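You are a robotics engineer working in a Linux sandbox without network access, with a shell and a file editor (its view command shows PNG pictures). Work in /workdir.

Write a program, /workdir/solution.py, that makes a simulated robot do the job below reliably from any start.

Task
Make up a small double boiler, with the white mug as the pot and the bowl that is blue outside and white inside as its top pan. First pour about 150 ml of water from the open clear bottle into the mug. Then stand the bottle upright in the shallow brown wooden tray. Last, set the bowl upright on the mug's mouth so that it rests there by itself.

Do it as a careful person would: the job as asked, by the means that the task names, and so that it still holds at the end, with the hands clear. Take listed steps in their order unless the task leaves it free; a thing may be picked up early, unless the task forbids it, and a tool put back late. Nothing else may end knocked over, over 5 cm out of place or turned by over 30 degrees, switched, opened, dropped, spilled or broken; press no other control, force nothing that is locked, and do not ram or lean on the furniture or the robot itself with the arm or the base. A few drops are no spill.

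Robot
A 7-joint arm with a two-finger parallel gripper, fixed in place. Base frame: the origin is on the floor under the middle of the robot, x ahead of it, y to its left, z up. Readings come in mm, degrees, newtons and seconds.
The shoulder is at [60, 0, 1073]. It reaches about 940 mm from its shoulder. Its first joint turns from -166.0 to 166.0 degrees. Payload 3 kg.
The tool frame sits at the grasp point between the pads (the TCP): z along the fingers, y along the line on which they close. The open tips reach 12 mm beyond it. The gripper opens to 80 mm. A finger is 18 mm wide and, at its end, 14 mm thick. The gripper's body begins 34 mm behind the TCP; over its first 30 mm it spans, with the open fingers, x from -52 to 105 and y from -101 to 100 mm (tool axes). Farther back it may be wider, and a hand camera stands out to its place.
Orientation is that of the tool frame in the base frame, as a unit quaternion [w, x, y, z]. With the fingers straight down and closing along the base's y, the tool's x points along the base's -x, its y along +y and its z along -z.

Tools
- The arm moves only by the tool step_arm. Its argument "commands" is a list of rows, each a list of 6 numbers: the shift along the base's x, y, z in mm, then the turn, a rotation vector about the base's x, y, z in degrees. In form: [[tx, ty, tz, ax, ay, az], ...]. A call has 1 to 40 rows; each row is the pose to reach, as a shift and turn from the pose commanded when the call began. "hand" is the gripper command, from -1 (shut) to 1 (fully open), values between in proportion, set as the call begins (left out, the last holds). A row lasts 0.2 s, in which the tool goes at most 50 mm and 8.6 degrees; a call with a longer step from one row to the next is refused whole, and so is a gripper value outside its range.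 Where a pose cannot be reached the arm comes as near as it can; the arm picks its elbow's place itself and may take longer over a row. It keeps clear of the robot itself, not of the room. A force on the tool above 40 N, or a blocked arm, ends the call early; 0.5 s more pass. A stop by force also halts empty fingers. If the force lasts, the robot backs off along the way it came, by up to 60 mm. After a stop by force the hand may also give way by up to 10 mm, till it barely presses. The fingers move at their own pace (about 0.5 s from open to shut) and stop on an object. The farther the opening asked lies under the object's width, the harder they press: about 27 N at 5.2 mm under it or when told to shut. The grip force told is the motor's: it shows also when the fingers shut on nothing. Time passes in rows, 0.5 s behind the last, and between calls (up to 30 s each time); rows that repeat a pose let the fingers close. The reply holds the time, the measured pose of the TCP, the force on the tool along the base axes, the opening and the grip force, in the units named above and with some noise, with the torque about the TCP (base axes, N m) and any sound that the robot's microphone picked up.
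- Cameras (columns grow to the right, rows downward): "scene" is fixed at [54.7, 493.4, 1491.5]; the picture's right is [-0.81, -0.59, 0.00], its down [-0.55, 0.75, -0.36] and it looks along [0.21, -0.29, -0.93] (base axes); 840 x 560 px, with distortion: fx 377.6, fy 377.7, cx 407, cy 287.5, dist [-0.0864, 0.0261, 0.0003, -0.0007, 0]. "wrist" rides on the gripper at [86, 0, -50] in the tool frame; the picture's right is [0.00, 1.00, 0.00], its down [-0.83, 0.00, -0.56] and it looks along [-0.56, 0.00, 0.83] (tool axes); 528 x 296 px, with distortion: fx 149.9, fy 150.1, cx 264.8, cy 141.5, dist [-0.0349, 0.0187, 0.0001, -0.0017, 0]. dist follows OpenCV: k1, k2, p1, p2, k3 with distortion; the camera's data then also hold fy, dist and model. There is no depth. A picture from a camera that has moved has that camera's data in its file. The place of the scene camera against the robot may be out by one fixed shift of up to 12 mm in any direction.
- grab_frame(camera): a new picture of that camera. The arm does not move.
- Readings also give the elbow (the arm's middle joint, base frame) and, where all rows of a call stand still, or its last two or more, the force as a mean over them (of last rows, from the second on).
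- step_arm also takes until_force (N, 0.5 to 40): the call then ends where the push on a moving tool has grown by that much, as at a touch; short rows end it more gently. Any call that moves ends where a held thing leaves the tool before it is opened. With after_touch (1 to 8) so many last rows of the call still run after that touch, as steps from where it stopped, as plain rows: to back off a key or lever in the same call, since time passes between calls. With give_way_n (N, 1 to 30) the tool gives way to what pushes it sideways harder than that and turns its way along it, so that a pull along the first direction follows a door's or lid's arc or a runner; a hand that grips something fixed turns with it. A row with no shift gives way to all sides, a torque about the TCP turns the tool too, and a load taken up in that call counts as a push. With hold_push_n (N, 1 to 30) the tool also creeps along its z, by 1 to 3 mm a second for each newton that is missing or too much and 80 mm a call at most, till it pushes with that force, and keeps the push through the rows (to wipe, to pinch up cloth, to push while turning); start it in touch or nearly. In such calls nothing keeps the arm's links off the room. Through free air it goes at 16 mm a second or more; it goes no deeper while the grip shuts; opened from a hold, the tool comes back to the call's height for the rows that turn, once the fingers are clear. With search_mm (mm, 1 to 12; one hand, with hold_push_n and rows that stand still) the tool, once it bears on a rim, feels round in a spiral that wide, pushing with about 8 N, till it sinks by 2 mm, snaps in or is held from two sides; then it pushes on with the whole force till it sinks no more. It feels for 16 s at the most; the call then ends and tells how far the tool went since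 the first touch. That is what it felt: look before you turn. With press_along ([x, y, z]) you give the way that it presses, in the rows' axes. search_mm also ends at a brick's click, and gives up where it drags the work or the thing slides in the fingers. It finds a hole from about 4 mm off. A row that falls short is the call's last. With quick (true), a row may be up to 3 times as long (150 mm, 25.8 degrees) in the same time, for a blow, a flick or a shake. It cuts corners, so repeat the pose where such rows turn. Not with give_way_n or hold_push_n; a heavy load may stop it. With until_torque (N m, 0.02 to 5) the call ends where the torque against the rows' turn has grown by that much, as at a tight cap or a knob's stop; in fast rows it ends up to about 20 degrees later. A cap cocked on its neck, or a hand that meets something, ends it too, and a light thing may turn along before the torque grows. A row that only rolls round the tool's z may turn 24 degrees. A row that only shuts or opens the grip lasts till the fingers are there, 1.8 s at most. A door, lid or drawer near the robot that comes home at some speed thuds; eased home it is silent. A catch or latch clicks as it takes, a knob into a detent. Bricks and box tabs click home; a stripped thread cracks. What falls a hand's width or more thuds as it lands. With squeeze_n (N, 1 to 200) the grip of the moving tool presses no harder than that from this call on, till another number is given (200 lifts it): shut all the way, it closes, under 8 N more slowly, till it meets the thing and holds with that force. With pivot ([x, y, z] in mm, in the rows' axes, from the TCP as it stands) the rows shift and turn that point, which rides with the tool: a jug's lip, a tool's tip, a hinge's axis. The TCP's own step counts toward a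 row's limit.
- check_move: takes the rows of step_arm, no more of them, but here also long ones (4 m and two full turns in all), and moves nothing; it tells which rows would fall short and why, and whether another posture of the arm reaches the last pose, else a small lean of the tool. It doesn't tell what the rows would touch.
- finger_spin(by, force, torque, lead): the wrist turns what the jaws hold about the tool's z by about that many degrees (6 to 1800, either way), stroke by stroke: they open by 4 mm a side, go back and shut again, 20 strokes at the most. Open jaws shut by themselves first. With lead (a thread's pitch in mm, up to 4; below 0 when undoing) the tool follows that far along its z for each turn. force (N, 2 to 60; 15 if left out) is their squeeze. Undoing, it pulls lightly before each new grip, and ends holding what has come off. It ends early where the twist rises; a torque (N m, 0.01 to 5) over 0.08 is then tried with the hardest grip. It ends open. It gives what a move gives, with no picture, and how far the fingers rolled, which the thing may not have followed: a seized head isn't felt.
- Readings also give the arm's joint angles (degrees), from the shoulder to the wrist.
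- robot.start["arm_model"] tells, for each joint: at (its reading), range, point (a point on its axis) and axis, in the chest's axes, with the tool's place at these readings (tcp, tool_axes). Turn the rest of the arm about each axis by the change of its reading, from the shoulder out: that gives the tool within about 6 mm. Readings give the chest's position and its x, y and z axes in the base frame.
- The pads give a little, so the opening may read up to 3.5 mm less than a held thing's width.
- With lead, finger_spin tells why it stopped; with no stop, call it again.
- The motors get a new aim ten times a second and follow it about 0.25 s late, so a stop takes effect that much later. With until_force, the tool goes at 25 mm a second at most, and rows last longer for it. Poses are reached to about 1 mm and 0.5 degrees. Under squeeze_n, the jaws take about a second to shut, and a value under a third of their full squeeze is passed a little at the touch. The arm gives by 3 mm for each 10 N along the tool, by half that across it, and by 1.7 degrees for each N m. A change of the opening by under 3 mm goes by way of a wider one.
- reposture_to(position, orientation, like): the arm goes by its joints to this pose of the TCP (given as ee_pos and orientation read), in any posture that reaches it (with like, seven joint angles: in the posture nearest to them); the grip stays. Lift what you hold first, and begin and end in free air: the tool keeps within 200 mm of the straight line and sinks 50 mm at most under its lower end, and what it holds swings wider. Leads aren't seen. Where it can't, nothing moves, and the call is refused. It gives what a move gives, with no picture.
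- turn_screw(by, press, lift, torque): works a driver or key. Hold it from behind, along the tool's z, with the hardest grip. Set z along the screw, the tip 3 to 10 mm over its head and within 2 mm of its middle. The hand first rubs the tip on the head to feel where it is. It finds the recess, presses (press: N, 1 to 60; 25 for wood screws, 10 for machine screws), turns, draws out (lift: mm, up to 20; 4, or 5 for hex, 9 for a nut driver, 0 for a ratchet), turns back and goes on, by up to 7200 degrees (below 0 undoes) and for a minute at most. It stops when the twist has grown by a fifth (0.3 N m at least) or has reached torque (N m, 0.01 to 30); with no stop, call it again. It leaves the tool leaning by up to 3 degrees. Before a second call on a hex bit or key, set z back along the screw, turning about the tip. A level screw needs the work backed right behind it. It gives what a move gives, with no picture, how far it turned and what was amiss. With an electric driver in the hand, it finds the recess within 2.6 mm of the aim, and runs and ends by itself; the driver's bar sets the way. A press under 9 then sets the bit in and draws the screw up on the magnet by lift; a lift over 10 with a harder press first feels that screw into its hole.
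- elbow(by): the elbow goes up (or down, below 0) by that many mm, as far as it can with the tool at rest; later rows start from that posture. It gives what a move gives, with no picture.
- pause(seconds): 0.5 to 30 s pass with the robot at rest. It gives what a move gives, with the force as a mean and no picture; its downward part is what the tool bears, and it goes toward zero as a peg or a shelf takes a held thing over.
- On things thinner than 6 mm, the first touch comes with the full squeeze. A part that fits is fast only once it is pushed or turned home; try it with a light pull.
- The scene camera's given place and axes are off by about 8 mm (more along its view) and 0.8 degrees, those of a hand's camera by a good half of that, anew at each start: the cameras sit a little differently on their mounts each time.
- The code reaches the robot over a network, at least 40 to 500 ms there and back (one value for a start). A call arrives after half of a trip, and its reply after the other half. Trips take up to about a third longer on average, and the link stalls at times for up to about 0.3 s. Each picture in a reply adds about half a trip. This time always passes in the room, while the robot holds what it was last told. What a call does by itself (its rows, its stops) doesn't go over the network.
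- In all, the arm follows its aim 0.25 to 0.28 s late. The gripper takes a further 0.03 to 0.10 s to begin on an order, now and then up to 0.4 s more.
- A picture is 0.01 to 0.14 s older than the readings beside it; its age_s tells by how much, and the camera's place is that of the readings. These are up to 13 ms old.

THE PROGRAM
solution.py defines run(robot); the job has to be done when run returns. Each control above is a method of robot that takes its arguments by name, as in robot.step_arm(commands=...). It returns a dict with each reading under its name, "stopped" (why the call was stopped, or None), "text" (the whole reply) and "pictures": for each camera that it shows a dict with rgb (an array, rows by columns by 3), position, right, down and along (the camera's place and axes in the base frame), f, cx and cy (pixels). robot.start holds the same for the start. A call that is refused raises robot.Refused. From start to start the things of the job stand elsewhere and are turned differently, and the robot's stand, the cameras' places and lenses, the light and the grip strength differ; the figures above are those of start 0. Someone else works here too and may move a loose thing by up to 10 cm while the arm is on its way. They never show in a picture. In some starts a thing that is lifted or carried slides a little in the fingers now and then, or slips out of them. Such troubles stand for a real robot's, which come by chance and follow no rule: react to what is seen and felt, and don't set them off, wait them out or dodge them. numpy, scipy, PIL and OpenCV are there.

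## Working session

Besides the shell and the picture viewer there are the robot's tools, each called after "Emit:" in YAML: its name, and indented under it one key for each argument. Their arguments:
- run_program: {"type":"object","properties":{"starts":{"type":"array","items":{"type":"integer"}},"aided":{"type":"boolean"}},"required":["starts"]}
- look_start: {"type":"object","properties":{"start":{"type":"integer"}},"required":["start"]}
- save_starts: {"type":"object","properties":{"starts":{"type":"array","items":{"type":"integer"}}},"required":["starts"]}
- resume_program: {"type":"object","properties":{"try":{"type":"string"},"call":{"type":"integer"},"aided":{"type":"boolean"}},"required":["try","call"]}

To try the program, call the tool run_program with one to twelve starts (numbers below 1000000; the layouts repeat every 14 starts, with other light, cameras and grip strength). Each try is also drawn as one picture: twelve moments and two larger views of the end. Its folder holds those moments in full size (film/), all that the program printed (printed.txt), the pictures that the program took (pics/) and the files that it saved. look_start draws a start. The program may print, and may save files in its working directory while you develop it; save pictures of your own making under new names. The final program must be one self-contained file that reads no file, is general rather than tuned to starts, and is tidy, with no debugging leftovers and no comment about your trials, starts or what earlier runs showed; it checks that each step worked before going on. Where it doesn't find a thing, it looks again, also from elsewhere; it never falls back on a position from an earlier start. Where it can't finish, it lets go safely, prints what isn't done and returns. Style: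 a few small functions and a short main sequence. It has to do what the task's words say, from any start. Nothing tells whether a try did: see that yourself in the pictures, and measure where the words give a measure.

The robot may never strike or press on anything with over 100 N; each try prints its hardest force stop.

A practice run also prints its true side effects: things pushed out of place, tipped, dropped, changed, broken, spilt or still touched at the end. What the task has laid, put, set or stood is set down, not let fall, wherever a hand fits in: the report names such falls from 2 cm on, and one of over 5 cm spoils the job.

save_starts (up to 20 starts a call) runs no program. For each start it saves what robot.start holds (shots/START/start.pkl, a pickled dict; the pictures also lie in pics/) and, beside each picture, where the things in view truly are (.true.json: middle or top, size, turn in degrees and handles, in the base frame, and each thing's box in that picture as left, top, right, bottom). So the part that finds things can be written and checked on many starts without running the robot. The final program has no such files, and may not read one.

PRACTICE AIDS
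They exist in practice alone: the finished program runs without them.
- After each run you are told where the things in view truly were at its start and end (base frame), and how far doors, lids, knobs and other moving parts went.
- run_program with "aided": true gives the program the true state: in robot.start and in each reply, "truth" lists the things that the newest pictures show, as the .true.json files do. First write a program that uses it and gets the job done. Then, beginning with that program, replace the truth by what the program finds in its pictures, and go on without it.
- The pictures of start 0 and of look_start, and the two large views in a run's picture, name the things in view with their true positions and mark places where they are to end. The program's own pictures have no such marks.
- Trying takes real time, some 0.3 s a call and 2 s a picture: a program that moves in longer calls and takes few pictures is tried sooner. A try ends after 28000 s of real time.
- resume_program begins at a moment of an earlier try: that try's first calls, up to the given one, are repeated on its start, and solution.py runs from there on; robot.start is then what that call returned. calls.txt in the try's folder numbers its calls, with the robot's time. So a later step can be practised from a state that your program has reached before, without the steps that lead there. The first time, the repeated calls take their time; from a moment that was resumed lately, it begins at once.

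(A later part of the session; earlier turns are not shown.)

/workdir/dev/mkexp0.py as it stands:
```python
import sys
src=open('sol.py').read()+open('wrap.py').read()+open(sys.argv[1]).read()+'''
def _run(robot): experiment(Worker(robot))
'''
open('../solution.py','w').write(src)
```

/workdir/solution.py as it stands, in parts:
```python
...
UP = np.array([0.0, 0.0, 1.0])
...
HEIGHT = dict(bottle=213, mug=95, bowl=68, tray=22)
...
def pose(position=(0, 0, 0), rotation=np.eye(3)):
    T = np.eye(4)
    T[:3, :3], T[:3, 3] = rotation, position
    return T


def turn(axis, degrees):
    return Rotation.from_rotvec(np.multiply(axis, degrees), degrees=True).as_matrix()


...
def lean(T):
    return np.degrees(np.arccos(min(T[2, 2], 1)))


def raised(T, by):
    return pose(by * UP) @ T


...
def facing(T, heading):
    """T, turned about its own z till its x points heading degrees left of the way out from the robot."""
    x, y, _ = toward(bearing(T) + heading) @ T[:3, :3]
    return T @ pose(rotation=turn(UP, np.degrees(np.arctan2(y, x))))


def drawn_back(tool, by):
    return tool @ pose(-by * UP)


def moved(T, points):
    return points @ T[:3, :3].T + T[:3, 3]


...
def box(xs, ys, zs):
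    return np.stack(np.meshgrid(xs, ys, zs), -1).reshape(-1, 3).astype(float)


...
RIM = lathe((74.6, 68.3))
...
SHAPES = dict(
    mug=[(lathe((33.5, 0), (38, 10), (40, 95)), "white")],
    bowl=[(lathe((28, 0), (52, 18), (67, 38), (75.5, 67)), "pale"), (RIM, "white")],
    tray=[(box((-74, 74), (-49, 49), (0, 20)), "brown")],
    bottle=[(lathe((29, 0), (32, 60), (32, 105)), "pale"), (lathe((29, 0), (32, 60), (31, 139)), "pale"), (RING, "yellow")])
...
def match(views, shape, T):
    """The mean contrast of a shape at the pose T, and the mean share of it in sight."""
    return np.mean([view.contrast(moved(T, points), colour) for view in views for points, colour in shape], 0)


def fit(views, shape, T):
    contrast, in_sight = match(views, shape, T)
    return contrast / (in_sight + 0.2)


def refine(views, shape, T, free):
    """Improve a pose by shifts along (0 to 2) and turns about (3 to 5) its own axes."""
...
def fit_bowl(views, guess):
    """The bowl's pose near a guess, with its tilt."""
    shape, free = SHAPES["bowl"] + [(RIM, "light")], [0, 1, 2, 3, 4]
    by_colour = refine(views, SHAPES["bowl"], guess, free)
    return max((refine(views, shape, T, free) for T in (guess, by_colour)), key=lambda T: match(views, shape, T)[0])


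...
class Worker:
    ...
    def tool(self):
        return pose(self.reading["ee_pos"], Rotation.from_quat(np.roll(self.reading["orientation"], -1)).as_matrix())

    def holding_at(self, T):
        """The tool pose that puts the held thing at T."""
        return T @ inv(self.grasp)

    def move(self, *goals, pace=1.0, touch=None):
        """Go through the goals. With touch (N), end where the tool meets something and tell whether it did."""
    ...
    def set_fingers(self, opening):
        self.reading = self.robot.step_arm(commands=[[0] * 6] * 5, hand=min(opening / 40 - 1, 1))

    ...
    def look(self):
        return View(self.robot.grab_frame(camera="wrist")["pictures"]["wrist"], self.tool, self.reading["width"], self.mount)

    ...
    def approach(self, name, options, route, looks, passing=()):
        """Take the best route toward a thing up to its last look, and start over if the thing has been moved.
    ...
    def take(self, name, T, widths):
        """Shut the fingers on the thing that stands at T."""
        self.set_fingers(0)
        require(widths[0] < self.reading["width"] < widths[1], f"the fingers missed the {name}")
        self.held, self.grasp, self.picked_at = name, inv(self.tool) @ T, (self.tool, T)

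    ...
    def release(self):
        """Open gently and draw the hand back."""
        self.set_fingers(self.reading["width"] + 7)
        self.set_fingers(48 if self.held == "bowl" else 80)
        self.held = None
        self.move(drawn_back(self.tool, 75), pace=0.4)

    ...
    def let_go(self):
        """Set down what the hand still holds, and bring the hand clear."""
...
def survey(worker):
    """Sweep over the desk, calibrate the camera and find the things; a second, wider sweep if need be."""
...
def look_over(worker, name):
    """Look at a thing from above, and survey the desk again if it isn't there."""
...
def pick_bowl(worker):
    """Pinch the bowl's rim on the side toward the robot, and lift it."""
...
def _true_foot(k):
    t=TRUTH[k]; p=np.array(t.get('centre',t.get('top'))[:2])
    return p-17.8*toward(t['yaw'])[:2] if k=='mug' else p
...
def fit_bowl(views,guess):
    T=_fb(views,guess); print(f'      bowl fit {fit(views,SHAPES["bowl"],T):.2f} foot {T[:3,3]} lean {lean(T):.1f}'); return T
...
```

```bash
cd /workdir/runs; for s in 20 21 24 25 26 27; do echo "== $s"; grep -E "Poured|mouth wood|pour_water:|stand_bottle:|seat_bowl:|survey:|Stopped|FINAL|None" 012_start$s/printed.txt | cut -c1-170; done; cat 013_start20/printed.txt | cut -c1-170 | head -90
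```

```text
== 20
  mouth wood 0.00 min 1.00 seen 0.72
  mouth wood 0.00 min 1.00 seen 0.28
Poured 137 ml.
seat_bowl: the bowl doesn't sit level on the mug
seat_bowl: the bowl doesn't sit level on the mug
seat_bowl: the bowl doesn't sit level on the mug
seat_bowl: the bowl doesn't sit level on the mug
seat_bowl: the bowl doesn't sit level on the mug
Stopped: too many mishaps. Not done: seat_bowl.
FINAL {'bottle': ([-3.0, 404.0, 851.0], 0), 'mug': ([418.0, 481.0, 787.0], 0), 'tray': ([6.0, 403.0, 751.0], 0), 'bowl': ([399.0, 483.0, 866.0], 9)}
== 21
  mouth wood 0.00 min 1.00 seen 0.81
  mouth wood 0.00 min 1.00 seen 0.25
Poured 155 ml.
FINAL {'bottle': ([184.0, 553.0, 851.0], 0), 'mug': ([368.0, 530.0, 787.0], 0), 'tray': ([186.0, 553.0, 751.0], 0), 'bowl': ([350.0, 530.0, 867.0], 0)}
== 24
  mouth wood 0.00 min 0.99 seen 0.75
  mouth wood 0.00 min 0.96 seen 0.28
Poured 158 ml.
stand_bottle: the bottle didn't meet the tray's floor
seat_bowl: the bowl doesn't sit level on the mug
FINAL {'bottle': ([48.0, 408.0, 851.0], 0), 'mug': ([418.0, 480.0, 787.0], 0), 'tray': (None, None), 'bowl': ([401.0, 480.0, 867.0], 2)}
== 25
  mouth wood 0.00 min 0.96 seen 0.78
  mouth wood 0.00 min 0.96 seen 0.25
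Poured 158 ml.
seat_bowl: stopped in row 7: the held thing left the tool; the commanded pose is now the measured one
seat_bowl: stopped in row 10: the held thing left the tool; the commanded pose is now the measured one
seat_bowl: the bowl doesn't show in the hand
seat_bowl: the bowl doesn't sit level on the mug
seat_bowl: the bowl doesn't sit level on the mug
Stopped: too many mishaps. Not done: seat_bowl.
FINAL {'bottle': ([386.0, 453.0, 851.0], 0), 'mug': ([672.0, 150.0, 787.0], 0), 'tray': ([385.0, 456.0, 751.0], 0), 'bowl': ([660.0, 165.0, 867.0], 13)}
== 26
  mouth wood 0.00 min 0.99 seen 0.69
  mouth wood 0.00 min 0.95 seen 0.22
Poured 141 ml.
FINAL {'bottle': ([300.0, 395.0, 851.0], 0), 'mug': ([635.0, 114.0, 787.0], 0), 'tray': (None, None), 'bowl': ([623.0, 127.0, 867.0], 1)}
== 27
  mouth wood 0.00 min 0.95 seen 1.00
  mouth wood 0.00 min 0.91 seen 0.44
Poured 148 ml.
stand_bottle: no free way was found
seat_bowl: the bowl doesn't sit level on the mug
seat_bowl: the bowl doesn't sit level on the mug
seat_bowl: the bowl doesn't sit level on the mug
seat_bowl: the bowl doesn't sit level on the mug
seat_bowl: the bowl doesn't sit level on the mug
Stopped: too many mishaps. Not done: seat_bowl.
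FINAL {'bottle': ([223.0, 604.0, 851.0], 0), 'mug': ([416.0, 531.0, 787.0], 0), 'tray': ([224.0, 602.0, 751.0], 0), 'bowl': ([398.0, 532.0, 867.0], 15)}
variant 20 15
   shut     true [ 69.8 199.  -92. ] tilt  2 | seen n(out,side) [1.  0.2] inhand [ -2.9 -60.6  41.7] w 11.7 ff 22.6 toolz 794.0
   lifted   true [ 67.8 200.   49. ] tilt  2 | seen n(out,side) [2.  0.3] inhand [ -3.1 -63.1  43.1] w 11.6 ff 23.0 toolz 933.8
   over     true [-2.2  1.  21. ] tilt  0 | seen n(out,side) [-1.1  0.3] inhand [ -3.  -61.4  42.7] w 11.6 ff 23.2 toolz 909.0
   feel n 27 heights [ 0.   0.  -0.6 -0.5 -1.4 -1.5 -2.  -2.  -2.  -2.2 -2.2 -3.1 -3.2 -3.4 -3.2 -3.3 -3.3] F [ 0.5 -0.3 -0.2]
   felt     true [ 0.8 -1.   1. ] tilt  3 | seen n(out,side) [ 2.1 -0.3] inhand [ -2.7 -62.8  41.5] w 11.4 ff 23.1 toolz 885.5
   open     true [-1.2  2.   0. ] tilt 11 | seen n(out,side) [ 9.1 -2.9] inhand [ -4.4 -59.   40.6] w 48.0 ff 0.1 toolz 884.7
   back     true [-1.2  2.   0. ] tilt 11 | seen n(out,side) [ 9.2 -4.1] inhand [ -3.7 -58.5 100.5] w 48.0 ff 0.0 toolz 941.3
variant 20 15
   shut     true [-0.2  2.   1. ] tilt 11 | seen n(out,side) [ 9.6 -3. ] inhand [ -3.1 -60.7  42.3] w 11.5 ff 23.3 toolz 875.3
   lifted   true [ 0.8  3.  37. ] tilt 12 | seen n(out,side) [10.5 -3.1] inhand [ -3.3 -60.3  42.3] w 11.5 ff 23.1 toolz 910.3
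   over     true [-1.2  0.  13. ] tilt  1 | seen n(out,side) [-0.9 -0. ] inhand [ -4.4 -58.6  51. ] w 4.9 ff 22.9 toolz 908.4
   feel n 20 heights [ 0.   0.  -0.2 -1.2 -1.4 -1.4 -2.1 -2.6 -2.8 -2.6 -2.3] F [0.  0.9 0.1]
   felt     true [ 0.8 -1.   1. ] tilt  3 | seen n(out,side) [ 1.3 -1.1] inhand [ -3.2 -56.9  47.4] w 4.7 ff 23.0 toolz 893.5
   open     true [-1.2  2.   0. ] tilt 10 | seen n(out,side) [ 7.8 -5.1] inhand [ -5.2 -56.7  47.4] w 48.2 ff 0.0 toolz 891.3
   back     true [-1.2  2.   0. ] tilt 10 | seen n(out,side) [ 7.4 -6. ] inhand [ -2.9 -55.4 105.7] w 48.2 ff 0.1 toolz 947.6
variant 12 15
   shut     true [-3.2  3.3  0. ] tilt 11 | seen n(out,side) [ 9.6 -5. ] inhand [ -3.8 -66.9  34.9] w 11.3 ff 23.6 toolz 877.7
   lifted   true [-1.2  4.  25. ] tilt  6 | seen n(out,side) [ 7.1 -9.2] inhand [ -0.4 -68.9  49.1] w 11.3 ff 22.7 toolz 913.2
   over     true [-6.2  8.  26. ] tilt  6 | seen n(out,side) [-0.5  3.9] inhand [ -2.6 -72.1  47.9] w 11.3 ff 23.3 toolz 921.5
   feel n 14 heights [ 0.  -0.1 -1.4 -1.9] F [-0.7  0.  -0.3]
   felt     true [-8.2  8.   2. ] tilt  1 | seen n(out,side) [-1.9  0.2] inhand [ -4.7 -67.3  45.8] w 10.8 ff 23.2 toolz 893.9
   open     true [-9.2  8.   2. ] tilt  0 | seen n(out,side) [-1.1  0.4] inhand [ -4.6 -62.9  42.5] w 47.9 ff 0.1 toolz 893.9
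   back     true [-9.2  8.   2. ] tilt  0 | seen n(out,side) [-0.8 -0.8] inhand [ -3.  -62.7 101.5] w 47.9 ff 0.1 toolz 951.7
variant 12 15
   shut     true [-8.2  9.   2. ] tilt  0 | seen n(out,side) [-0.7 -0.3] inhand [ -3.7 -65.4  33.9] w 11.4 ff 22.8 toolz 889.0
   lifted   true [-10.2  14.   27. ] tilt  8 | seen n(out,side) [-5.5 -1.6] inhand [ -2.9 -63.   39.6] w 10.6 ff 22.5 toolz 923.2
   over     true [-1.2  2.  19. ] tilt  3 | seen n(out,side) [-2.9  1.1] inhand [ -5.2 -61.   42.1] w 10.6 ff 23.0 toolz 909.1
   feel n 16 heights [ 0.   0.1 -1.9 -1.9 -2.  -3. ] F [-0.9  0.   1. ]
   felt     true [ 0.8 -1.   1. ] tilt  3 | seen n(out,side) [ 1.4 -1.1] inhand [ -4.5 -61.2  39.9] w 10.3 ff 22.9 toolz 885.4
   open     true [-1.2  2.   0. ] tilt 10 | seen n(out,side) [ 7. -6.] inhand [ -6.4 -57.2  41.1] w 47.5 ff 0.0 toolz 885.4
   back     true [-1.2  2.   0. ] tilt 10 | seen n(out,side) [ 7.1 -6.5] inhand [ -5.4 -58.9  99.4] w 47.5 ff 0.1 toolz 939.9
variant 20 22
   shut     true [-1.2  2.3  0. ] tilt 10 | seen n(out,side) [ 7.4 -5.5] inhand [ -3.  -60.6  33.8] w 9.9 ff 22.9 toolz 869.7
   lifted   true [-2.2  4.3 36. ] tilt 11 | seen n(out,side) [ 7.9 -6. ] inhand [ -2.9 -60.4  33.5] w 9.9 ff 22.8 toolz 904.9
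   over     true [-2.2 -0.7 22. ] tilt  1 | seen n(out,side) [-0.4  0.1] inhand [ -3.2 -60.   33.7] w 9.9 ff 22.9 toolz 900.4
   feel n 22 heights [ 0.  -0.1 -1.5 -1.3 -1.3 -2.5 -2.7 -3.1 -3.1 -2.8 -2.8 -2.6 -2.7 -2.4] F [-2.  -0.9  1. ]
   felt     true [-0.2 -0.7  1. ] tilt  3 | seen n(out,side) [ 1.5 -0.8] inhand [ -2.5 -61.4  33.8] w 9.8 ff 23.1 toolz 878.0
   open     true [-1.2  1.3  0. ] tilt  7 | seen n(out,side) [ 4.9 -3.4] inhand [ -3.4 -59.8  36.3] w 48.5 ff 0.0 toolz 878.3
   back     true [-1.2  1.3  0. ] tilt  7 | seen n(out,side) [ 5.2 -3.6] inhand [ -2.2 -60.3  92.2] w 48.5 ff 0.0 toolz 931.5
variant 20 22
   shut     true [-0.2  2.9  0. ] tilt  8 | seen n(out,side) [ 5.5 -3.7] inhand [ -2.  -60.8  34.2] w 10.1 ff 22.7 toolz 872.6
   lifted   true [-0.2  2.9 37. ] tilt  8 | seen n(out,side) [ 6.  -4.1] inhand [ -2.1 -61.3  34.9] w 10.1 ff 22.7 toolz 908.8
   over     true [-5.2 -0.1 22. ] tilt  1 | seen n(out,side) [-0.4  0.8] inhand [ -2.4 -59.3  33.4] w 10.1 ff 22.8 toolz 901.2
   feel n 9 heights [ 0.  -0.4 -1.5] F [-0.3 -0.6  0.2]
   felt     true [ 0.8 -0.1  1. ] tilt  3 | seen n(out,side) [ 1.4 -0.5] inhand [ -2.4 -61.   33.4] w 10.0 ff 22.8 toolz 878.6
   open     true [-2.2  1.9  0. ] tilt  9 | seen n(out,side) [ 5.7 -4.1] inhand [ -5.3 -57.   35.2] w 48.4 ff 0.0 toolz 877.8
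   back     true [-2.2  1.9  0. ] tilt  9 | seen n(out,side) [ 7.1 -4.9] inhand [ -2.9 -58.4  92.1] w 48.4 ff 0.2 toolz 933.3
variant 28 22
   shut     true [-2.2  1.9  0. ] tilt  9 | seen n(out,side) [ 7.6 -3.7] inhand [ -1.3 -56.2  44. ] w 11.1 ff 22.8 toolz 870.7
   lifted   true [-2.2  0.9 38. ] tilt 10 | seen n(out,side) [ 8.3 -3.8] inhand [ -1.5 -56.5  43.6] w 11.1 ff 23.1 toolz 908.0
   over     true [-4.2 -0.1 22. ] tilt  1 | seen n(out,side) [0.2 0.2] inhand [ -1.3 -56.1  43.3] w 11.1 ff 23.0 toolz 901.4
   feel n 28 heights [ 0.   0.   0.1  0.   0.   0.2  0.1 -0.6 -1.4 -3.  -5.5 -9. ] F [-1.2  0.8 -0.3]
   felt     true [ 0.8 -2.1  1. ] tilt  8 | seen n(out,side) [ 3.6 -2.1] inhand [ -3.4 -58.6  42. ] w 10.2 ff 23.1 toolz 873.0
   levelled true [ 2.8 -4.1  2. ] tilt  5 | seen n(out,side) [ 1.9 -1. ] inhand [ -1.9 -59.4  39.2] w 9.7 ff 22.6 toolz 876.7
   feel n 8 heights [ 0.  -0.1 -0.1 -0.3 -0.2 -0.1 -0.1 -0.1] F [-1.  -2.6  0.3]
   felt     true [ 3.8 -2.1  2. ] tilt  6 | seen n(out,side) [ 3.  -1.7] inhand [ -1.  -59.5  38.4] w 9.6 ff 23.3 toolz 875.2
   levelled true [ 3.8 -1.1  2. ] tilt  3 | seen n(out,side) [ 0.5 -0.2] inhand [ -0.2 -60.2  37.8] w 9.6 ff 22.4 toolz 878.8
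   feel n 12 heights [ 0.   0.1 -0.1  0.2  0.  -0.1 -0.1 -0.2 -0.1 -0.3 -0.3 -0.1] F [-0.1 -1.   0. ]
   felt     true [ 0.8 -0.1  1. ] tilt  4 | seen n(out,side) [ 0.8 -0.2] inhand [  0.4 -60.2  37.5] w 9.6 ff 23.3 toolz 878.2
   open     true [-1.2  0.9 -1. ] tilt  9 | seen n(out,side) [ 3.6 -2.1] inhand [ -0.4 -55.8  41.1] w 48.1 ff 0.0 toolz 877.0
   back     true [-1.2  0.9 -1. ] tilt  9 | seen n(out,side) [ 3.9 -0.1] inhand [ -1.  -56.3  98.2] w 48.1 ff 0.0 toolz 932.5
variant 28 22
   shut     true [-1.2  0.9 -1. ] tilt  9 | seen n(out,side) [ 4.9 -0.9] inhand [ -1.6 -53.2  40.9] w 10.6 ff 22.7 toolz 868.7
   lifted   true [-1.2  1.9 34. ] tilt  9 | seen n(out,side) [ 8.  -0.5] inhand [  1.3 -56.   37.1] w 10.6 ff 22.3 toolz 903.2
   over     true [-1.2 -4.1 22. ] tilt  2 | seen n(out,side) [-0.   0.2] inhand [  1.3 -54.5  36.4] w 10.6 ff 23.0 toolz 900.4
   feel n 14 heights [ 0.  -2.2 -3.  -3.1] F [-0.2  0.1  0. ]
   felt     true [ 2.8 -3.1  2. ] tilt  6 | seen n(out,side) [ 3.7 -1.1] inhand [  1.  -56.6  33.5] w 10.0 ff 23.2 toolz 875.9
   levelled true [ 2.8 -3.1  2. ] tilt  2 | seen n(out,side) [0.2 0.2] inhand [  1.  -57.2  33.4] w 9.9 ff 22.8 toolz 880.3
   feel n 7 heights [ 0.  -0.2 -0.3 -0.1 -0.1 -0.3 -0.3 -0.2] F [-1.2 -2.3  0.4]
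   felt     true [ 3.8 -0.4  2. ] tilt  3 | seen n(out,side) [ 0.4 -0.9] inhand [  1.1 -57.6  33.1] w 9.9 ff 22.8 toolz 879.9
   open     true [-2.2  1.9  0. ] tilt 10 | seen n(out,side) [ 6.3 -3.9] inhand [  0.  -51.6  39. ] w 47.4 ff 0.1 toolz 880.1
   back     true [-2.2  1.9  0. ] tilt 10 | seen n(out,side) [ 8.6 -4.1] inhand [  3.9 -55.7  93.4] w 47.4 ff 0.1 toolz 935.1
variant 12 8
   shut     true [-2.2  1.6  0. ] tilt  9 | seen n(out,side) [ 8.2 -3.1] inhand [ -0.6 -62.8  43. ] w 4.6 ff 22.9 toolz 883.9
   lifted   true [-6.2  1.3 23. ] tilt  4 | seen n(out,side) [ 2.9 -4.8] inhand [  2.  -59.7  49.3] w 3.3 ff 22.7 toolz 916.2
   over     true [-3.2  0.3 22. ] tilt  2 | seen n(out,side) [-1.1  0.1] inhand [ -0.  -60.9  52.7] w 3.3 ff 22.5 toolz 918.3
   feel n 23 heights [ 0.   0.  -0.1 -0.3 -0.3 -0.1 -0.1 -1.1 -1.1 -2.3 -2.2] F [-2.6  1.   0.5]
   felt     true [-0.2 -0.7  0. ] tilt  1 | seen n(out,side) [ 0.1 -0.1] inhand [  0.1 -60.5  52.2] w 3.3 ff 23.2 toolz 894.9
   open     true [-1.2  0.3  0. ] tilt  1 | seen n(out,side) [-0.5  0.6] inhand [  0.3 -58.2  49.7] w 48.0 ff 0.0 toolz 895.0
   back     true [-1.2  0.3  0. ] tilt  1 | seen n(out,side) [-0.1  0.2] inhand [ -0.5 -57.1 107.3] w 48.0 ff 0.1 toolz 951.0
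variant 12 8
   shut     true [-0.2 -0.7  0. ] tilt  1 | seen n(out,side) [-0.7  0.4] inhand [ -0.2 -62.1  43.4] w 4.7 ff 23.0 toolz 894.4
   lifted   true [-6.2  4.3 25. ] tilt  7 | seen n(out,side) [-7.5  1.1] inhand [ -1.1 -59.1  48.3] w 3.5 ff 23.1 toolz 927.2
   over     true [-3.2 -4.7 22. ] tilt  1 | seen n(out,side) [0.2 0.6] inhand [ -2.1 -59.4  48. ] w 3.5 ff 23.3 toolz 915.1
   feel n 17 heights [ 0.   0.1  0.2 -0.2  0.   0.  -1.  -1.  -1.3] F [-1.8 -0.6  2.6]
   felt     true [ 2.8 -2.4  2. ] tilt  2 | seen n(out,side) [ 0.8 -0.8] inhand [ -1.2 -58.   46.6] w 3.5 ff 23.0 toolz 893.6
   open     true [-1.2  1.6  0. ] tilt 13 | seen n(out,side) [ 5.  -7.5] inhand [ -7.2 -48.1  55.3] w 48.3 ff 0.1 toolz 893.8
   back     true [-1.2  1.6  0. ] tilt 13 | seen n(out,side) [10.6 -7.6] inhand [ -1.7 -54.1 104.8] w 48.3 ff 0.1 toolz 949.1
variant 20 27
```

```bash
cd /workdir/dev; cat t_bowl2.py; cd ../runs; grep -n -B14 -A14 "stand_bottle:" 012_start24/printed.txt | cut -c1-150; grep -n -B10 -A14 "stand_bottle:" 012_start27/printed.txt | cut -c1-150
```

```text
import pickle,glob,sys,time
from sol import *
np.set_printoptions(precision=1,suppress=True,linewidth=200)
def fit_bowl2(view, guess, pivot, slides=(0,)):
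    shape, tilts = SHAPES["bowl"] + [(RIM, "light")], range(-28, 29, 7)
    starts = [pivot @ pose(slide * UP, turn([x, y, 0], 1)) @ inv(pivot) @ guess for x, y, slide in box(tilts, tilts, slides)]
    starts.sort(key=lambda T: -match([view], SHAPES["bowl"], T)[0])
    fits = [refine([view], shape, T, [0, 1, 2, 3, 4]) for T in starts[:3]+[guess]]
    return max(fits, key=lambda T: match([view], shape, T)[0])
for f in sorted(glob.glob(f'../runs/{sys.argv[1]}/log.pkl')):
    L=pickle.load(open(f,'rb'))
    for i,e in enumerate(L):
        t=e['truth'].get('bowl')
        if not t or t['centre'][2]<800: continue
        v=View(e['pic'],e['tool'],e['width'],e['mount']); t0=time.time()
        if e['held']=='bowl':
            g=v.tool@e['grasp']; T=fit_bowl2(v,g,v.tool,(0,7,14))
        elif e['tag'].endswith('seat_bowl') or (e['tag'].endswith('rep') and e['width']>40):
            g=raised(e['things']['mug'],93); T=fit_bowl2(v,g,raised(g,22))
        else: continue
        print(f[8:-8],i,e['held'],'err',moved(T,34*UP)-t['centre'],f"lean {lean(T):.1f} true {t['tilt']} fit {fit([v],SHAPES['bowl'],T):.2f} {time.time()-t0:.1f}s", '<<<<' if abs(lean(T)-t['tilt'])>2.5 else '')
26-  weigh 6 3.59 54 ml at 81.8
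27-  weigh 6 3.26 88 ml at 83.8
28-  weigh 6 3.01 113 ml at 85.2
29-  weigh 6 2.73 142 ml at 85.2
30-  weigh 6 2.73 142 ml at 85.7
31-  weigh 6 2.54 161 ml at 86.1
32-  [15] in hand [-17.8   0.1   5.3] lean 0.8 width 58.5 err [ 1.5 -0.1 -1.6] true 2
33-  weigh 15 2.57 158 ml at 0.8
34-Poured 158 ml.
35-  plan cost 1262 of 20
36-  option (80, 70) t 193.3
37-  [16] in hand [-18.1   0.2   2.2] lean 42.1 width 58.5 err [ 7.7 -1.5  1.7] true 40
38-  [16] tray [ 49.1 408.2 740. ] yaw 96 fit 0.60 err [-2.9  2.2]
39-  [17] in hand [-16.9   0.2  -0.2] lean 4.1 width 58.6 err [ 8.7 -0.7  0.3] true 2
40:stand_bottle: the bottle didn't meet the tray's floor
41-  weigh 1 0.23 397 ml at 0.2
42-  plan cost 1113 of 6
43-  option 60 t 208.3
44-  [18] tray [ 49.4 405.3 740. ] yaw 96 fit 0.68 err [-2.6 -0.7]
45-  [19] mug [397.5 480.4 740. ] yaw 0 fit 0.68 err [-2.7  0.4]
46-  [20] bottle [597.6 429.2 740. ] yaw 0 fit 0.37 err [-1.4  1.2]
47-  plan cost 26 of 8
48-  option 80 t 249.5
49-  [21] bottle [599.6 428.  740. ] yaw 0 fit 0.46 err [0.6 0. ]
50-  [22] bottle [599.8 426.6 740. ] yaw 0 fit 0.50 err [ 0.8 -1.4]
51-  [24] in hand [-6.2  0.2  7.1] lean 0.1 width 59.6 err [ 0.6  0.4 -0.9] true 0
52-  plan cost 1255 of 10
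53-  option (80, 70) t 269.7
54-  [25] in hand [-7.3  0.2  5.7] lean 41.2 width 59.3 err [ 1.3  0.7 -0.1] true 40
26-  weigh 6 3.52 60 ml at 82.0
27-  weigh 6 3.30 83 ml at 83.9
28-  weigh 6 2.93 120 ml at 84.8
29-  weigh 6 2.87 126 ml at 85.3
30-  weigh 6 2.82 132 ml at 85.5
31-  weigh 6 2.56 158 ml at 86.1
32-  [15] in hand [-16.5   0.3   0.3] lean 4.8 width 59.4 err [4.6 0.  1.7] true 1
33-  weigh 15 2.66 148 ml at 4.8
34-Poured 148 ml.
35-  plan NONE [26.2, 63.1, 13.4, 53.1, 49.2, 133.2, 53.6]
36:stand_bottle: no free way was found
37-  weigh 1 2.59 155 ml at 4.8
38-  plan cost 925 of 5
39-  option 75 t 211.2
40-  [16] tray [223.6 599.2 740. ] yaw 4 fit 0.66 err [-0.4 -2.8]
41-  [17] mug [398.6 526.3 740. ] yaw 0 fit 0.65 err [-1.6 -3.7]
42-  [18] bottle [670.1 455.7 740. ] yaw 0 fit 0.37 err [-3.9 -5.3]
43-  plan cost 27 of 9
44-  option 70 t 250.2
45-  [19] bottle [673.2 460.9 740. ] yaw 0 fit 0.48 err [-0.8 -0.1]
46-  [20] bottle [673.6 460.5 740. ] yaw 0 fit 0.52 err [-0.4 -0.5]
47-  [22] in hand [-6.4 -0.   3.9] lean 0.5 width 59.6 err [ 0.  -0.7  0.5] true 0
48-  plan cost 1381 of 10
49-  option (20, 70) t 274.0
50-  [23] in hand [-6.4 -0.   4. ] lean 39.9 width 59.4 err [ 0.4 -1.2  0.7] true 40
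```

```bash
cd /workdir/dev
cat > e4.py <<'E'
import builtins
QUIET=[False]
def print(*a,**k):
    if not QUIET[0]: builtins.print(*a,**k)
say=builtins.print
def rim_grip(side,hand):
    rotation = turn([0, 1, 0], 20) @ np.array([[0, hand, 0], [hand, 0, 0], [0, 0, -1]])
    return pose(rotation=turn(UP, side)) @ pose([68.5, 0, HEIGHT["bowl"]-20.7], rotation)
def fit_multi(view, guess, pivot):
    shape, tilts = SHAPES["bowl"] + [(RIM, "light")], range(-21, 22, 7)
    starts = [pivot @ pose(rotation=turn([x, y, 0], 1)) @ inv(pivot) @ guess for x, y, _ in box(tilts, tilts, [0])]
    starts.sort(key=lambda T: -match([view], SHAPES["bowl"], T)[0])
    fits = [refine([view], shape, T, [0, 1, 2, 3, 4]) for T in starts[:3]+[guess]]
    return max(fits, key=lambda T: match([view], shape, T)[0])
def rep(w,tag,guess=None):
    v=w.look(); t=TRUTH['bowl']
    g=fit_bowl([v],v.tool@w.grasp) if guess is None else fit_multi(v,guess,guess@pose(22*UP))
    F=np.array(w.reading.get('mean force',w.reading['wrist_force']))
    say(f"   {tag:7s} true {np.array(t['centre'])-(*_true_foot('mug'),867)} tilt {t['tilt']:2d} | n {np.degrees(g[:2,2])} ball {moved(g,22*UP)-(*_true_foot('mug'),855)} fit {fit([v],SHAPES['bowl'],g):.2f} inhand {moved(inv(v.tool)@g,34*UP)} w {w.reading['width']} F {F}")
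    return g
def levelled(g):
    ax=np.cross(g[:3,2],UP); return pose(moved(g,22*UP)-22*UP,turn(ax/norm(ax),lean(g))@g[:3,:3])
def creep(w,T):
    for _ in range(3):
        w.move(w.holding_at(T),pace=0.1)
        d=moved(w.tool@w.grasp,22*UP)-moved(T,22*UP)
        if norm(d)<0.4: break
    return d
def let(w):
    g=w.tool@w.grasp; w.release(); g=w.things['bowl']=rep(w,'back',levelled(g)); return g
def experiment(w):
    QUIET[0]=True; rng=np.random.default_rng(1)
    survey(w)
    for cyc in range(5):
      try:
        say('cycle',cyc,'t',w.reading['time'])
        if w.things['bowl'][2,3]<790:
            pick_bowl(w)
            def route(side):
                seat = w.holding_at(raised(facing(w.things["mug"], side), HEIGHT["mug"]))
                return [raised(seat, 60), raised(seat, 30), raised(seat, 4), drawn_back(seat, 75), raised(drawn_back(seat, 75), 100)]
            side = w.approach("mug", range(0, 360, 15), route, looks=[0, 1], passing=["mug"])
            off=np.zeros(3)
        else:
            bowl=w.things['bowl']; grip=facing(bowl,side)@rim_grip(0,hand)
            w.move(drawn_back(grip,40),pace=0.5); w.move(grip,pace=0.15,touch=4); w.take('bowl',facing(bowl,side),(1,25))
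            w.move(raised(w.tool,25),pace=0.3); off=np.r_[rng.normal(0,2.5,2),0]
        hand=int(np.sign((inv(w.grasp))[0,1]))
        w.grasp=inv(w.tool)@rep(w,'over')
        seat=pose(off)@raised(facing(w.things["mug"], side), HEIGHT["mug"])
        w.move(w.holding_at(raised(seat,5)),pace=0.3)
        w.move(w.holding_at(raised(seat,-8)),pace=0.03,touch=2); rep(w,'touch')
        bowl=let(w)
        for rnd in range(4):
            if lean(bowl)<2.5: break
            grip=facing(bowl,side)@rim_grip(0,hand)
            w.move(drawn_back(grip,40),pace=0.5); hit=w.move(grip,pace=0.15,touch=4)
            w.take('bowl',facing(bowl,side),(1,25)); g=rep(w,'shut')
            target=levelled(w.tool@w.grasp)
            d=creep(w,raised(target,1)); d=creep(w,target); say('      miss',d,'hit',hit); rep(w,'level')
            bowl=let(w)
      except (Trouble,w.robot.Refused) as e:
        say('   trouble',e); w.let_go(); look_over(w,'bowl'); w.set_fingers(48)
E
python mkexp0.py e4.py; python -c "
import ast;ast.parse(open('../solution.py').read())"
```

```text
(no output)
```

Emit:
run_program:
  starts: [20,25,27]
  aided: true

```text
start 20: the program ran to its end; ended at 340 s after 185 calls; force stops 0; side effects: none; picture: runs/014_start20/film.png
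truly, at the start (base frame, mm): water bottle middle [618.0, 578.0, 846.0], turned -177.0 degrees; mug middle [418.0, 480.0, 787.0], turned 0.0 degrees; piece tray top [6.0, 403.0, 745.0], turned -87.0 degrees; bowl middle [470.0, 680.0, 774.0], turned 0.0 degrees
truly, at the end (base frame, mm): water bottle middle [618.0, 578.0, 846.0], turned -177.0 degrees; mug middle [420.0, 483.0, 787.0], turned 6.0 degrees; piece tray top [6.0, 403.0, 745.0], turned -87.0 degrees; bowl middle [402.0, 482.0, 867.0], turned -20.0 degrees; lid middle [280.0, 750.0, 746.0], turned 0.0 degrees; clock start key middle [355.0, 886.0, 787.0], slid to -0.0 (shut 0.0, open 2.0); clock minutes key middle [400.0, 886.0, 787.0], slid to -0.0 (shut 0.0, open 2.0); piece tray middle [6.0, 403.0, 751.0], turned -87.0 degrees; clock clear key middle [445.0, 886.0, 787.0], slid to -0.0 (shut 0.0, open 2.0); clock rocker middle [399.0, 913.0, 787.0], turned to 6.0 degrees (shut -6.0, open 6.0); chess clock middle [400.0, 920.0, 764.0], turned 0.0 degrees; clock battery lid middle [400.0, 951.0, 787.0], turned to -0.0 degrees (shut 0.0, open 110.0)
truly, parts that move: clock minutes key slides from 0 (shut) to 2 (open) mm: -0 at the start, -0 to -0 on the way, -0 at the end; clock start key slides from 0 (shut) to 2 (open) mm: -0 at the start, -0 to -0 on the way, -0 at the end; clock clear key slides from 0 (shut) to 2 (open) mm: -0 at the start, -0 to -0 on the way, -0 at the end; clock rocker turns from -6 (shut) to 6 (open) degrees: 6 at the start, 6 to 6 on the way, 6 at the end; clock battery lid turns from 0 (shut) to 110 (open) degrees: -0 at the start, -0 to -0 on the way, -0 at the end
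  true [-0.3 -0.4  1. ] tilt  1 | n [0.  0.2] ball [ 0.4  2.7 -1. ] fit 0.27 inhand [ -1.4 -60.   35.9] w 11.1 F [0.7 2.2 0. ]
   back    true [-0.3  0.6  0. ] tilt  2 | n [0.2 1.9] ball [-0.3  1.9 -1. ] fit 0.46 inhand [ -1.7 -60.  110.2] w 48.4 F [ 0.1 -0.3 -0.4]
cycle 3 t 220.1
   over    true [ 0.7  1.6 22. ] tilt  1 | n [1.1 0.2] ball [ 0.7  4.2 21.3] fit 0.25 inhand [ -1.3 -58.7  37.2] w 11.6 F [-0.1 -0.4 -4.5]
   touch   true [-3.3 -1.4  3. ] tilt  2 | n [-0.5  0.4] ball [-1.3  0.7  1.1] fit 0.26 inhand [ -1.5 -59.3  38.2] w 11.6 F [ 0.2 -0.4 -1.5]
   back    true [0.7 1.6 0. ] tilt  6 | n [5.1 4.6] ball [ 0.3  1.9 -1.4] fit 0.48 inhand [ -5.8 -60.1 117.2] w 47.9 F [-0.1 -0.6  0.1]
   shut    true [0.7 1.9 0. ] tilt  6 | n [4.7 4.4] ball [ 0.8  2.5 -1.3] fit 0.26 inhand [ -0.6 -60.5  36.7] w 11.3 F [-0.4 -0.3 -0.1]
      miss [-0.2 -0.2  0.2] hit False
   level   true [-0.3  0.6  1. ] tilt  1 | n [-0.1 -0.3] ball [ 1.5  2.9 -1. ] fit 0.26 inhand [ -2.  -60.7  36.7] w 11.2 F [-0.9 -0.4 -0.7]
   back    true [-0.3  0.6  0. ] tilt  1 | n [0.1 0.5] ball [-0.2  1.9 -0.7] fit 0.45 inhand [  0.3 -59.2 109.8] w 47.4 F [-0.5  0.3  0.6]
cycle 4 t 265.6
   over    true [-0.3  0.6 25. ] tilt  1 | n [-0.2 -0.4] ball [ 1.2  2.6 24. ] fit 0.26 inhand [ -2.  -60.4  36.7] w 11.7 F [-0.5  0.3 -3.4]
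   touch   true [-8.3 -1.4  3. ] tilt  1 | n [-0.3  0. ] ball [-6.5  1.2  1.3] fit 0.27 inhand [ -2.2 -60.5  37. ] w 11.7 F [-0.7  0.7 -3.6]
   back    true [-2.3  0.9  1. ] tilt 20 | n [19.9  0.4] ball [-5.6  1.7  0.1] fit 0.54 inhand [ -5.3 -63.3 114.6] w 47.5 F [-0.5 -0.2 -1. ]
   shut    true [-1.3  0.9  1. ] tilt 20 | n [20.4 -0.1] ball [-5.1  3.1  0.8] fit 0.46 inhand [ -1.1 -59.5  34.7] w 11.7 F [-0.6 -0.4  0.2]
      miss [0.2 0.1 0.4] hit False
   level   true [-6.3  0.6  2. ] tilt  1 | n [ 1.3 -0.7] ball [-5.6  3.4  0.9] fit 0.28 inhand [ -1.4 -58.8  34.9] w 11.6 F [ 1.2 -0.4 -0.1]
   back    true [1.7 0.6 0. ] tilt 12 | n [12.7  0.7] ball [-0.5  1.9 -1. ] fit 0.51 inhand [ -5.2 -65.  114.9] w 47.7 F [-0.5  0.4  0.4]
   shut    true [1.7 0.6 0. ] tilt 12 | n [12.7  0.5] ball [ 0.4  2.3 -1.4] fit 0.35 inhand [ -0.6 -60.3  36.7] w 11.4 F [-0.9  0.2 -0.2]
      miss [-0.2 -0.1 -0.1] hit False
   level   true [-0.3  0.9  1. ] tilt  1 | n [0.1 0.3] ball [ 0.5  3.  -0.7] fit 0.27 inhand [ -1.3 -60.5  36.1] w 11.3 F [ 1.2 -1.  -0.7]
   back    true [-0.3  0.9  0. ] tilt  1 | n [0.3 0.8] ball [-0.5  2.2 -0.8] fit 0.45 inhand [ -0.3 -59.7 111.4] w 48.3 F [-0.3 -0.4 -0.4]

start 25: the program ran to its end; ended at 368 s after 187 calls; force stops 0; side effects: none; picture: runs/014_start25/film.png
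truly, at the start (base frame, mm): water bottle middle [861.0, 38.0, 846.0], turned 41.0 degrees; mug middle [670.0, 150.0, 787.0], turned -45.0 degrees; piece tray top [385.0, 456.0, 745.0], turned -95.0 degrees; bowl middle [848.0, 255.0, 774.0], turned -45.0 degrees
truly, at the end (base frame, mm): water bottle middle [861.0, 38.0, 846.0], turned 41.0 degrees; mug middle [676.0, 146.0, 787.0], turned -38.0 degrees; piece tray top [385.0, 456.0, 745.0], turned -95.0 degrees; bowl middle [646.0, 173.0, 869.0], turned -52.0 degrees; lid middle [764.0, 439.0, 746.0], turned -45.0 degrees; piece tray middle [385.0, 456.0, 751.0], turned -95.0 degrees; clock start key middle [913.0, 482.0, 787.0], slid to -0.0 (shut 0.0, open 2.0); clock minutes key middle [945.0, 450.0, 787.0], slid to -0.0 (shut 0.0, open 2.0); clock clear key middle [976.0, 418.0, 787.0], slid to -0.0 (shut 0.0, open 2.0); clock rocker middle [963.0, 470.0, 787.0], turned to 6.0 degrees (shut -6.0, open 6.0); chess clock middle [969.0, 474.0, 764.0], turned -45.0 degrees
truly, parts that move: clock minutes key slides from 0 (shut) to 2 (open) mm: -0 at the start, -0 to -0 on the way, -0 at the end; clock start key slides from 0 (shut) to 2 (open) mm: -0 at the start, -0 to -0 on the way, -0 at the end; clock clear key slides from 0 (shut) to 2 (open) mm: -0 at the start, -0 to -0 on the way, -0 at the end; clock rocker turns from -6 (shut) to 6 (open) degrees: 6 at the start, 6 to 6 on the way, 6 at the end; clock battery lid turns from 0 (shut) to 110 (open) degrees: -0 at the start, -0 to -0 on the way, -0 at the end
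alse
   level   true [ 1.6 -0.4  2. ] tilt  2 | n [-0.3  1.3] ball [ 2.8 -0.5  0.3] fit 0.28 inhand [  0.  -61.1  35.9] w 11.3 F [-0.1  0.  -0.1]
   back    true [-1.6  1.3 -1. ] tilt 10 | n [-9.6  6. ] ball [ 2.  -0.8 -1.9] fit 0.42 inhand [  2.5 -59.4 112.1] w 47.9 F [-0.3  0.3  0.1]
cycle 2 t 239.8
   over    true [ 0.4  3.3 12. ] tilt  8 | n [-7.2 -5.9] ball [17.6 -2.2 12.1] fit 0.21 inhand [-12.1 -60.4  50. ] w 11.9 F [ 0.1 -0.4 -3.8]
   touch   true [-17.6   7.3   3. ] tilt  2 | n [1.1 0.7] ball [-9.  -5.6  0.9] fit 0.23 inhand [ -3.6 -63.2  52.6] w 11.9 F [-0.2  0.  -2. ]
   back    true [-18.6   7.3   2. ] tilt  0 | n [-0.3 -0.2] ball [-16.    7.4   1.7] fit 0.37 inhand [ -0.3 -52.6 120. ] w 47.9 F [ 0.2 -1.1 -1.1]
cycle 3 t 263.3
   over    true [-18.6   6.3  27. ] tilt  0 | n [-0.2 -0.5] ball [-16.2   7.   26.4] fit 0.32 inhand [ -1.  -61.1  36.2] w 11.7 F [ 0.7  0.2 -3.6]
   touch   true [-0.6  4.3  2. ] tilt  0 | n [-0. -0.] ball [1.8 4.2 1.9] fit 0.32 inhand [ -1.  -61.3  36.2] w 11.7 F [ 0.4  0.1 -2.1]
   back    true [0.4 1.3 1. ] tilt 17 | n [  5.6 -15.5] ball [1.3 3.1 0.5] fit 0.50 inhand [ -1.8 -64.4 115.4] w 47.6 F [ 0.5 -0.3  0.1]
   shut    true [ 0.4 -1.7  1. ] tilt 16 | n [  4.9 -14.9] ball [0.1 1.8 1.3] fit 0.45 inhand [ -1.3 -60.9  34.9] w 11.6 F [ 0.4  0.9 -0. ]
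      miss [0.2 0.2 0.1] hit False
   level   true [-1.6  1.3  2. ] tilt  1 | n [0.4 0.6] ball [-0.5  1.6  1. ] fit 0.31 inhand [ -0.7 -61.3  35.6] w 11.6 F [-0.9  2.8  6.2]
   back    true [ 1.4 -0.7  0. ] tilt  7 | n [ 5.8 -2.6] ball [ 2.8 -0.9 -0.9] fit 0.47 inhand [ -5.  -64.4 112.8] w 47.8 F [-0.5  0.2 -0.6]
   shut    true [ 2.6 -0.4  0. ] tilt  7 | n [ 6.3 -2.6] ball [ 3.5 -0.3 -0.1] fit 0.32 inhand [ -1.  -61.   35.2] w 11.8 F [-1.1  0.5  0. ]
      miss [ 0.1  0.2 -0.2] hit False
   level   true [0.6 0.6 0. ] tilt  2 | n [1.4 0.3] ball [2.8 0.3 0.4] fit 0.32 inhand [ -0.6 -60.7  34.6] w 11.6 F [-1.9  1.   1.4]
   back    true [0.6 0.6 0. ] tilt  1 | n [1.4 0.4] ball [2.5 0.5 0.5] fit 0.44 inhand [ -0.3 -60.4 110.9] w 47.7 F [0.5 0.6 0.1]
cycle 4 t 344.7
   over    true [ 4.  3. 20.] tilt  6 | n [ 4.5 -1.9] ball [ 3.3  3.6 21. ] fit 0.29 inhand [ -1.3 -58.1  38.7] w 11.8 F [ 0.2  0.1 -4.3]
   touch   true [-7.  6.  2.] tilt  1 | n [-0.3 -0.8] ball [-5.   6.8  2.2] fit 0.31 inhand [ -2.9 -58.2  39.6] w 11.7 F [ 0.3 -0.4 -2.9]
   back    true [-16.  16.   2.] tilt  0 | n [0.2 0.1] ball [-13.2  16.5   1.9] fit 0.45 inhand [  3.6 -47.2 110.5] w 48.1 F [-0.3 -0.3  0. ]

start 27: the program ran to its end; ended at 439 s after 214 calls; force stops 0; side effects: none; picture: runs/014_start27/film.png
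truly, at the start (base frame, mm): water bottle middle [679.0, 452.0, 846.0], turned -79.0 degrees; mug middle [418.0, 530.0, 787.0], turned 0.0 degrees; piece tray top [224.0, 602.0, 745.0], turned -174.0 degrees; bowl middle [470.0, 730.0, 774.0], turned 0.0 degrees
truly, at the end (base frame, mm): water bottle middle [679.0, 452.0, 846.0], turned -79.0 degrees; mug middle [419.0, 526.0, 787.0], turned -1.0 degrees; piece tray top [224.0, 602.0, 745.0], turned -174.0 degrees; bowl middle [401.0, 527.0, 867.0], turned -43.0 degrees; piece tray middle [224.0, 602.0, 751.0], turned -174.0 degrees; lid middle [280.0, 800.0, 746.0], turned 0.0 degrees; clock rocker middle [399.0, 963.0, 787.0], turned to 6.0 degrees (shut -6.0, open 6.0); chess clock middle [400.0, 970.0, 764.0], turned 0.0 degrees
truly, parts that move: clock rocker turns from -6 (shut) to 6 (open) degrees: 6 at the start, 6 to 6 on the way, 6 at the end; clock battery lid turns from 0 (shut) to 110 (open) degrees: -0 at the start, -0 to -0 on the way, -0 at the end; clock minutes key slides from 0 (shut) to 2 (open) mm: -0 at the start, -0 to -0 on the way, -0 at the end; clock clear key slides from 0 (shut) to 2 (open) mm: -0 at the start, -0 to -0 on the way, -0 at the end; clock start key slides from 0 (shut) to 2 (open) mm: -0 at the start, -0 to -0 on the way, -0 at the end; kitchen scale tare button slides from 0 (shut) to 2 (open) mm: -0 at the start, -0 to -0 on the way, -0 at the end
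 -0.9  1. ] tilt  1 | n [ 0.5 -1.3] ball [1.2 0.6 0.4] fit 0.26 inhand [  1.  -60.1  36.4] w 10.5 F [-0.2  1.7 -0.6]
   back    true [-0.2  0.1  0. ] tilt  1 | n [0.2 0.3] ball [-0.3  0.1  0.7] fit 0.43 inhand [  0.7 -60.  110.5] w 48.7 F [ 0.7  0.3 -0.1]
cycle 3 t 308.2
   over    true [-0.2 -1.9 26. ] tilt  1 | n [ 0.  -1.1] ball [ 1.  -0.1 25.2] fit 0.25 inhand [ -0.4 -60.2  35.5] w 10.7 F [ 0.7  0.4 -3.3]
   touch   true [-1.2 -3.9  2. ] tilt  1 | n [ 0.2 -0.2] ball [-0.9 -2.6  1.6] fit 0.26 inhand [ -0.2 -60.2  35.7] w 10.2 F [-0.3  0.8 -2. ]
   back    true [0.8 2.1 0. ] tilt 11 | n [ 4.6 10.7] ball [-0.2 -0.8 -0.1] fit 0.47 inhand [ -4.9 -59.4 112.6] w 47.6 F [-0.4  0.4 -0.1]
   shut    true [0.8 2.1 0. ] tilt 11 | n [4.4 9.6] ball [ 0.1  0.7 -0.6] fit 0.23 inhand [ -1.6 -60.1  36.8] w 10.5 F [-0.9  0.7  0.1]
      miss [ 0.5 -0.   0.4] hit False
   level   true [ 0.8 -0.6  3. ] tilt  3 | n [-1.7  0.4] ball [1.6 0.8 2.7] fit 0.25 inhand [ -1.9 -61.5  34.8] w 10.3 F [-0.2 -0.3 -3.2]
   back    true [-2.2  0.7  0. ] tilt  9 | n [-6.5  2.1] ball [-2.9 -0.9  0.8] fit 0.41 inhand [  1.4 -58.8 111.9] w 48.2 F [0.3 0.  0.8]
   shut    true [-1.2  0.7  0. ] tilt  9 | n [-7.4  1.4] ball [ 0.9  1.8 -0.5] fit 0.22 inhand [ -3.3 -61.   36.2] w 10.1 F [-1.2  0.4 -0. ]
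      miss [0.6 0.2 0.6] hit False
   level   true [ 0.8 -0.3  1. ] tilt  2 | n [-0.9 -0.7] ball [-2.8  2.6  2.5] fit 0.25 inhand [ -2.4 -57.9  32.2] w 10.0 F [-0.5  0.2  0.5]
   back    true [-2.2  0.7 -1. ] tilt  9 | n [-9.4  1.7] ball [-1.4 -0.5 -1.1] fit 0.41 inhand [ -0.1 -58.7 111.4] w 48.3 F [-0.1  0.  -0.8]
   shut    true [-2.2  0.7 -1. ] tilt  9 | n [-8.2  2. ] ball [ 1.   0.7 -2.1] fit 0.23 inhand [ -1.9 -60.9  36.2] w 10.3 F [ 0.6  0.1 -0.1]
      miss [ 0.  -0.1  0.2] hit False
   level   true [-0.2  0.7  0. ] tilt  1 | n [-0.6  0.2] ball [ 0.9  1.4 -0.3] fit 0.26 inhand [ -2.3 -61.   34.1] w 10.3 F [-2.3  1.   4. ]
   back    true [-0.2  0.7  0. ] tilt  1 | n [-0.1  0.9] ball [-0.6  0.2  0.2] fit 0.42 inhand [ -0.8 -62.  105.9] w 48.4 F [-0.4  0.3  1.3]
cycle 4 t 414.7
   over    true [ 1.8  0.7 24. ] tilt  0 | n [ 0.8 -0.4] ball [ 1.2  2.6 24.8] fit 0.24 inhand [ -2.8 -58.9  34.6] w 10.3 F [-0.1 -0.7 -3.1]
   touch   true [-0.2  0.7  1. ] tilt  1 | n [-0.2  0.3] ball [-0.2  1.4  0.5] fit 0.26 inhand [ -2.8 -59.7  35.4] w 10.3 F [ 0.6 -0.2 -1.5]
   back    true [-0.2  0.7  0. ] tilt  1 | n [-0.3  1. ] ball [ 0.6 -0.5 -1. ] fit 0.41 inhand [ -1.1 -60.6 112.7] w 48.4 F [-0.1  0.2  0.5]
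```

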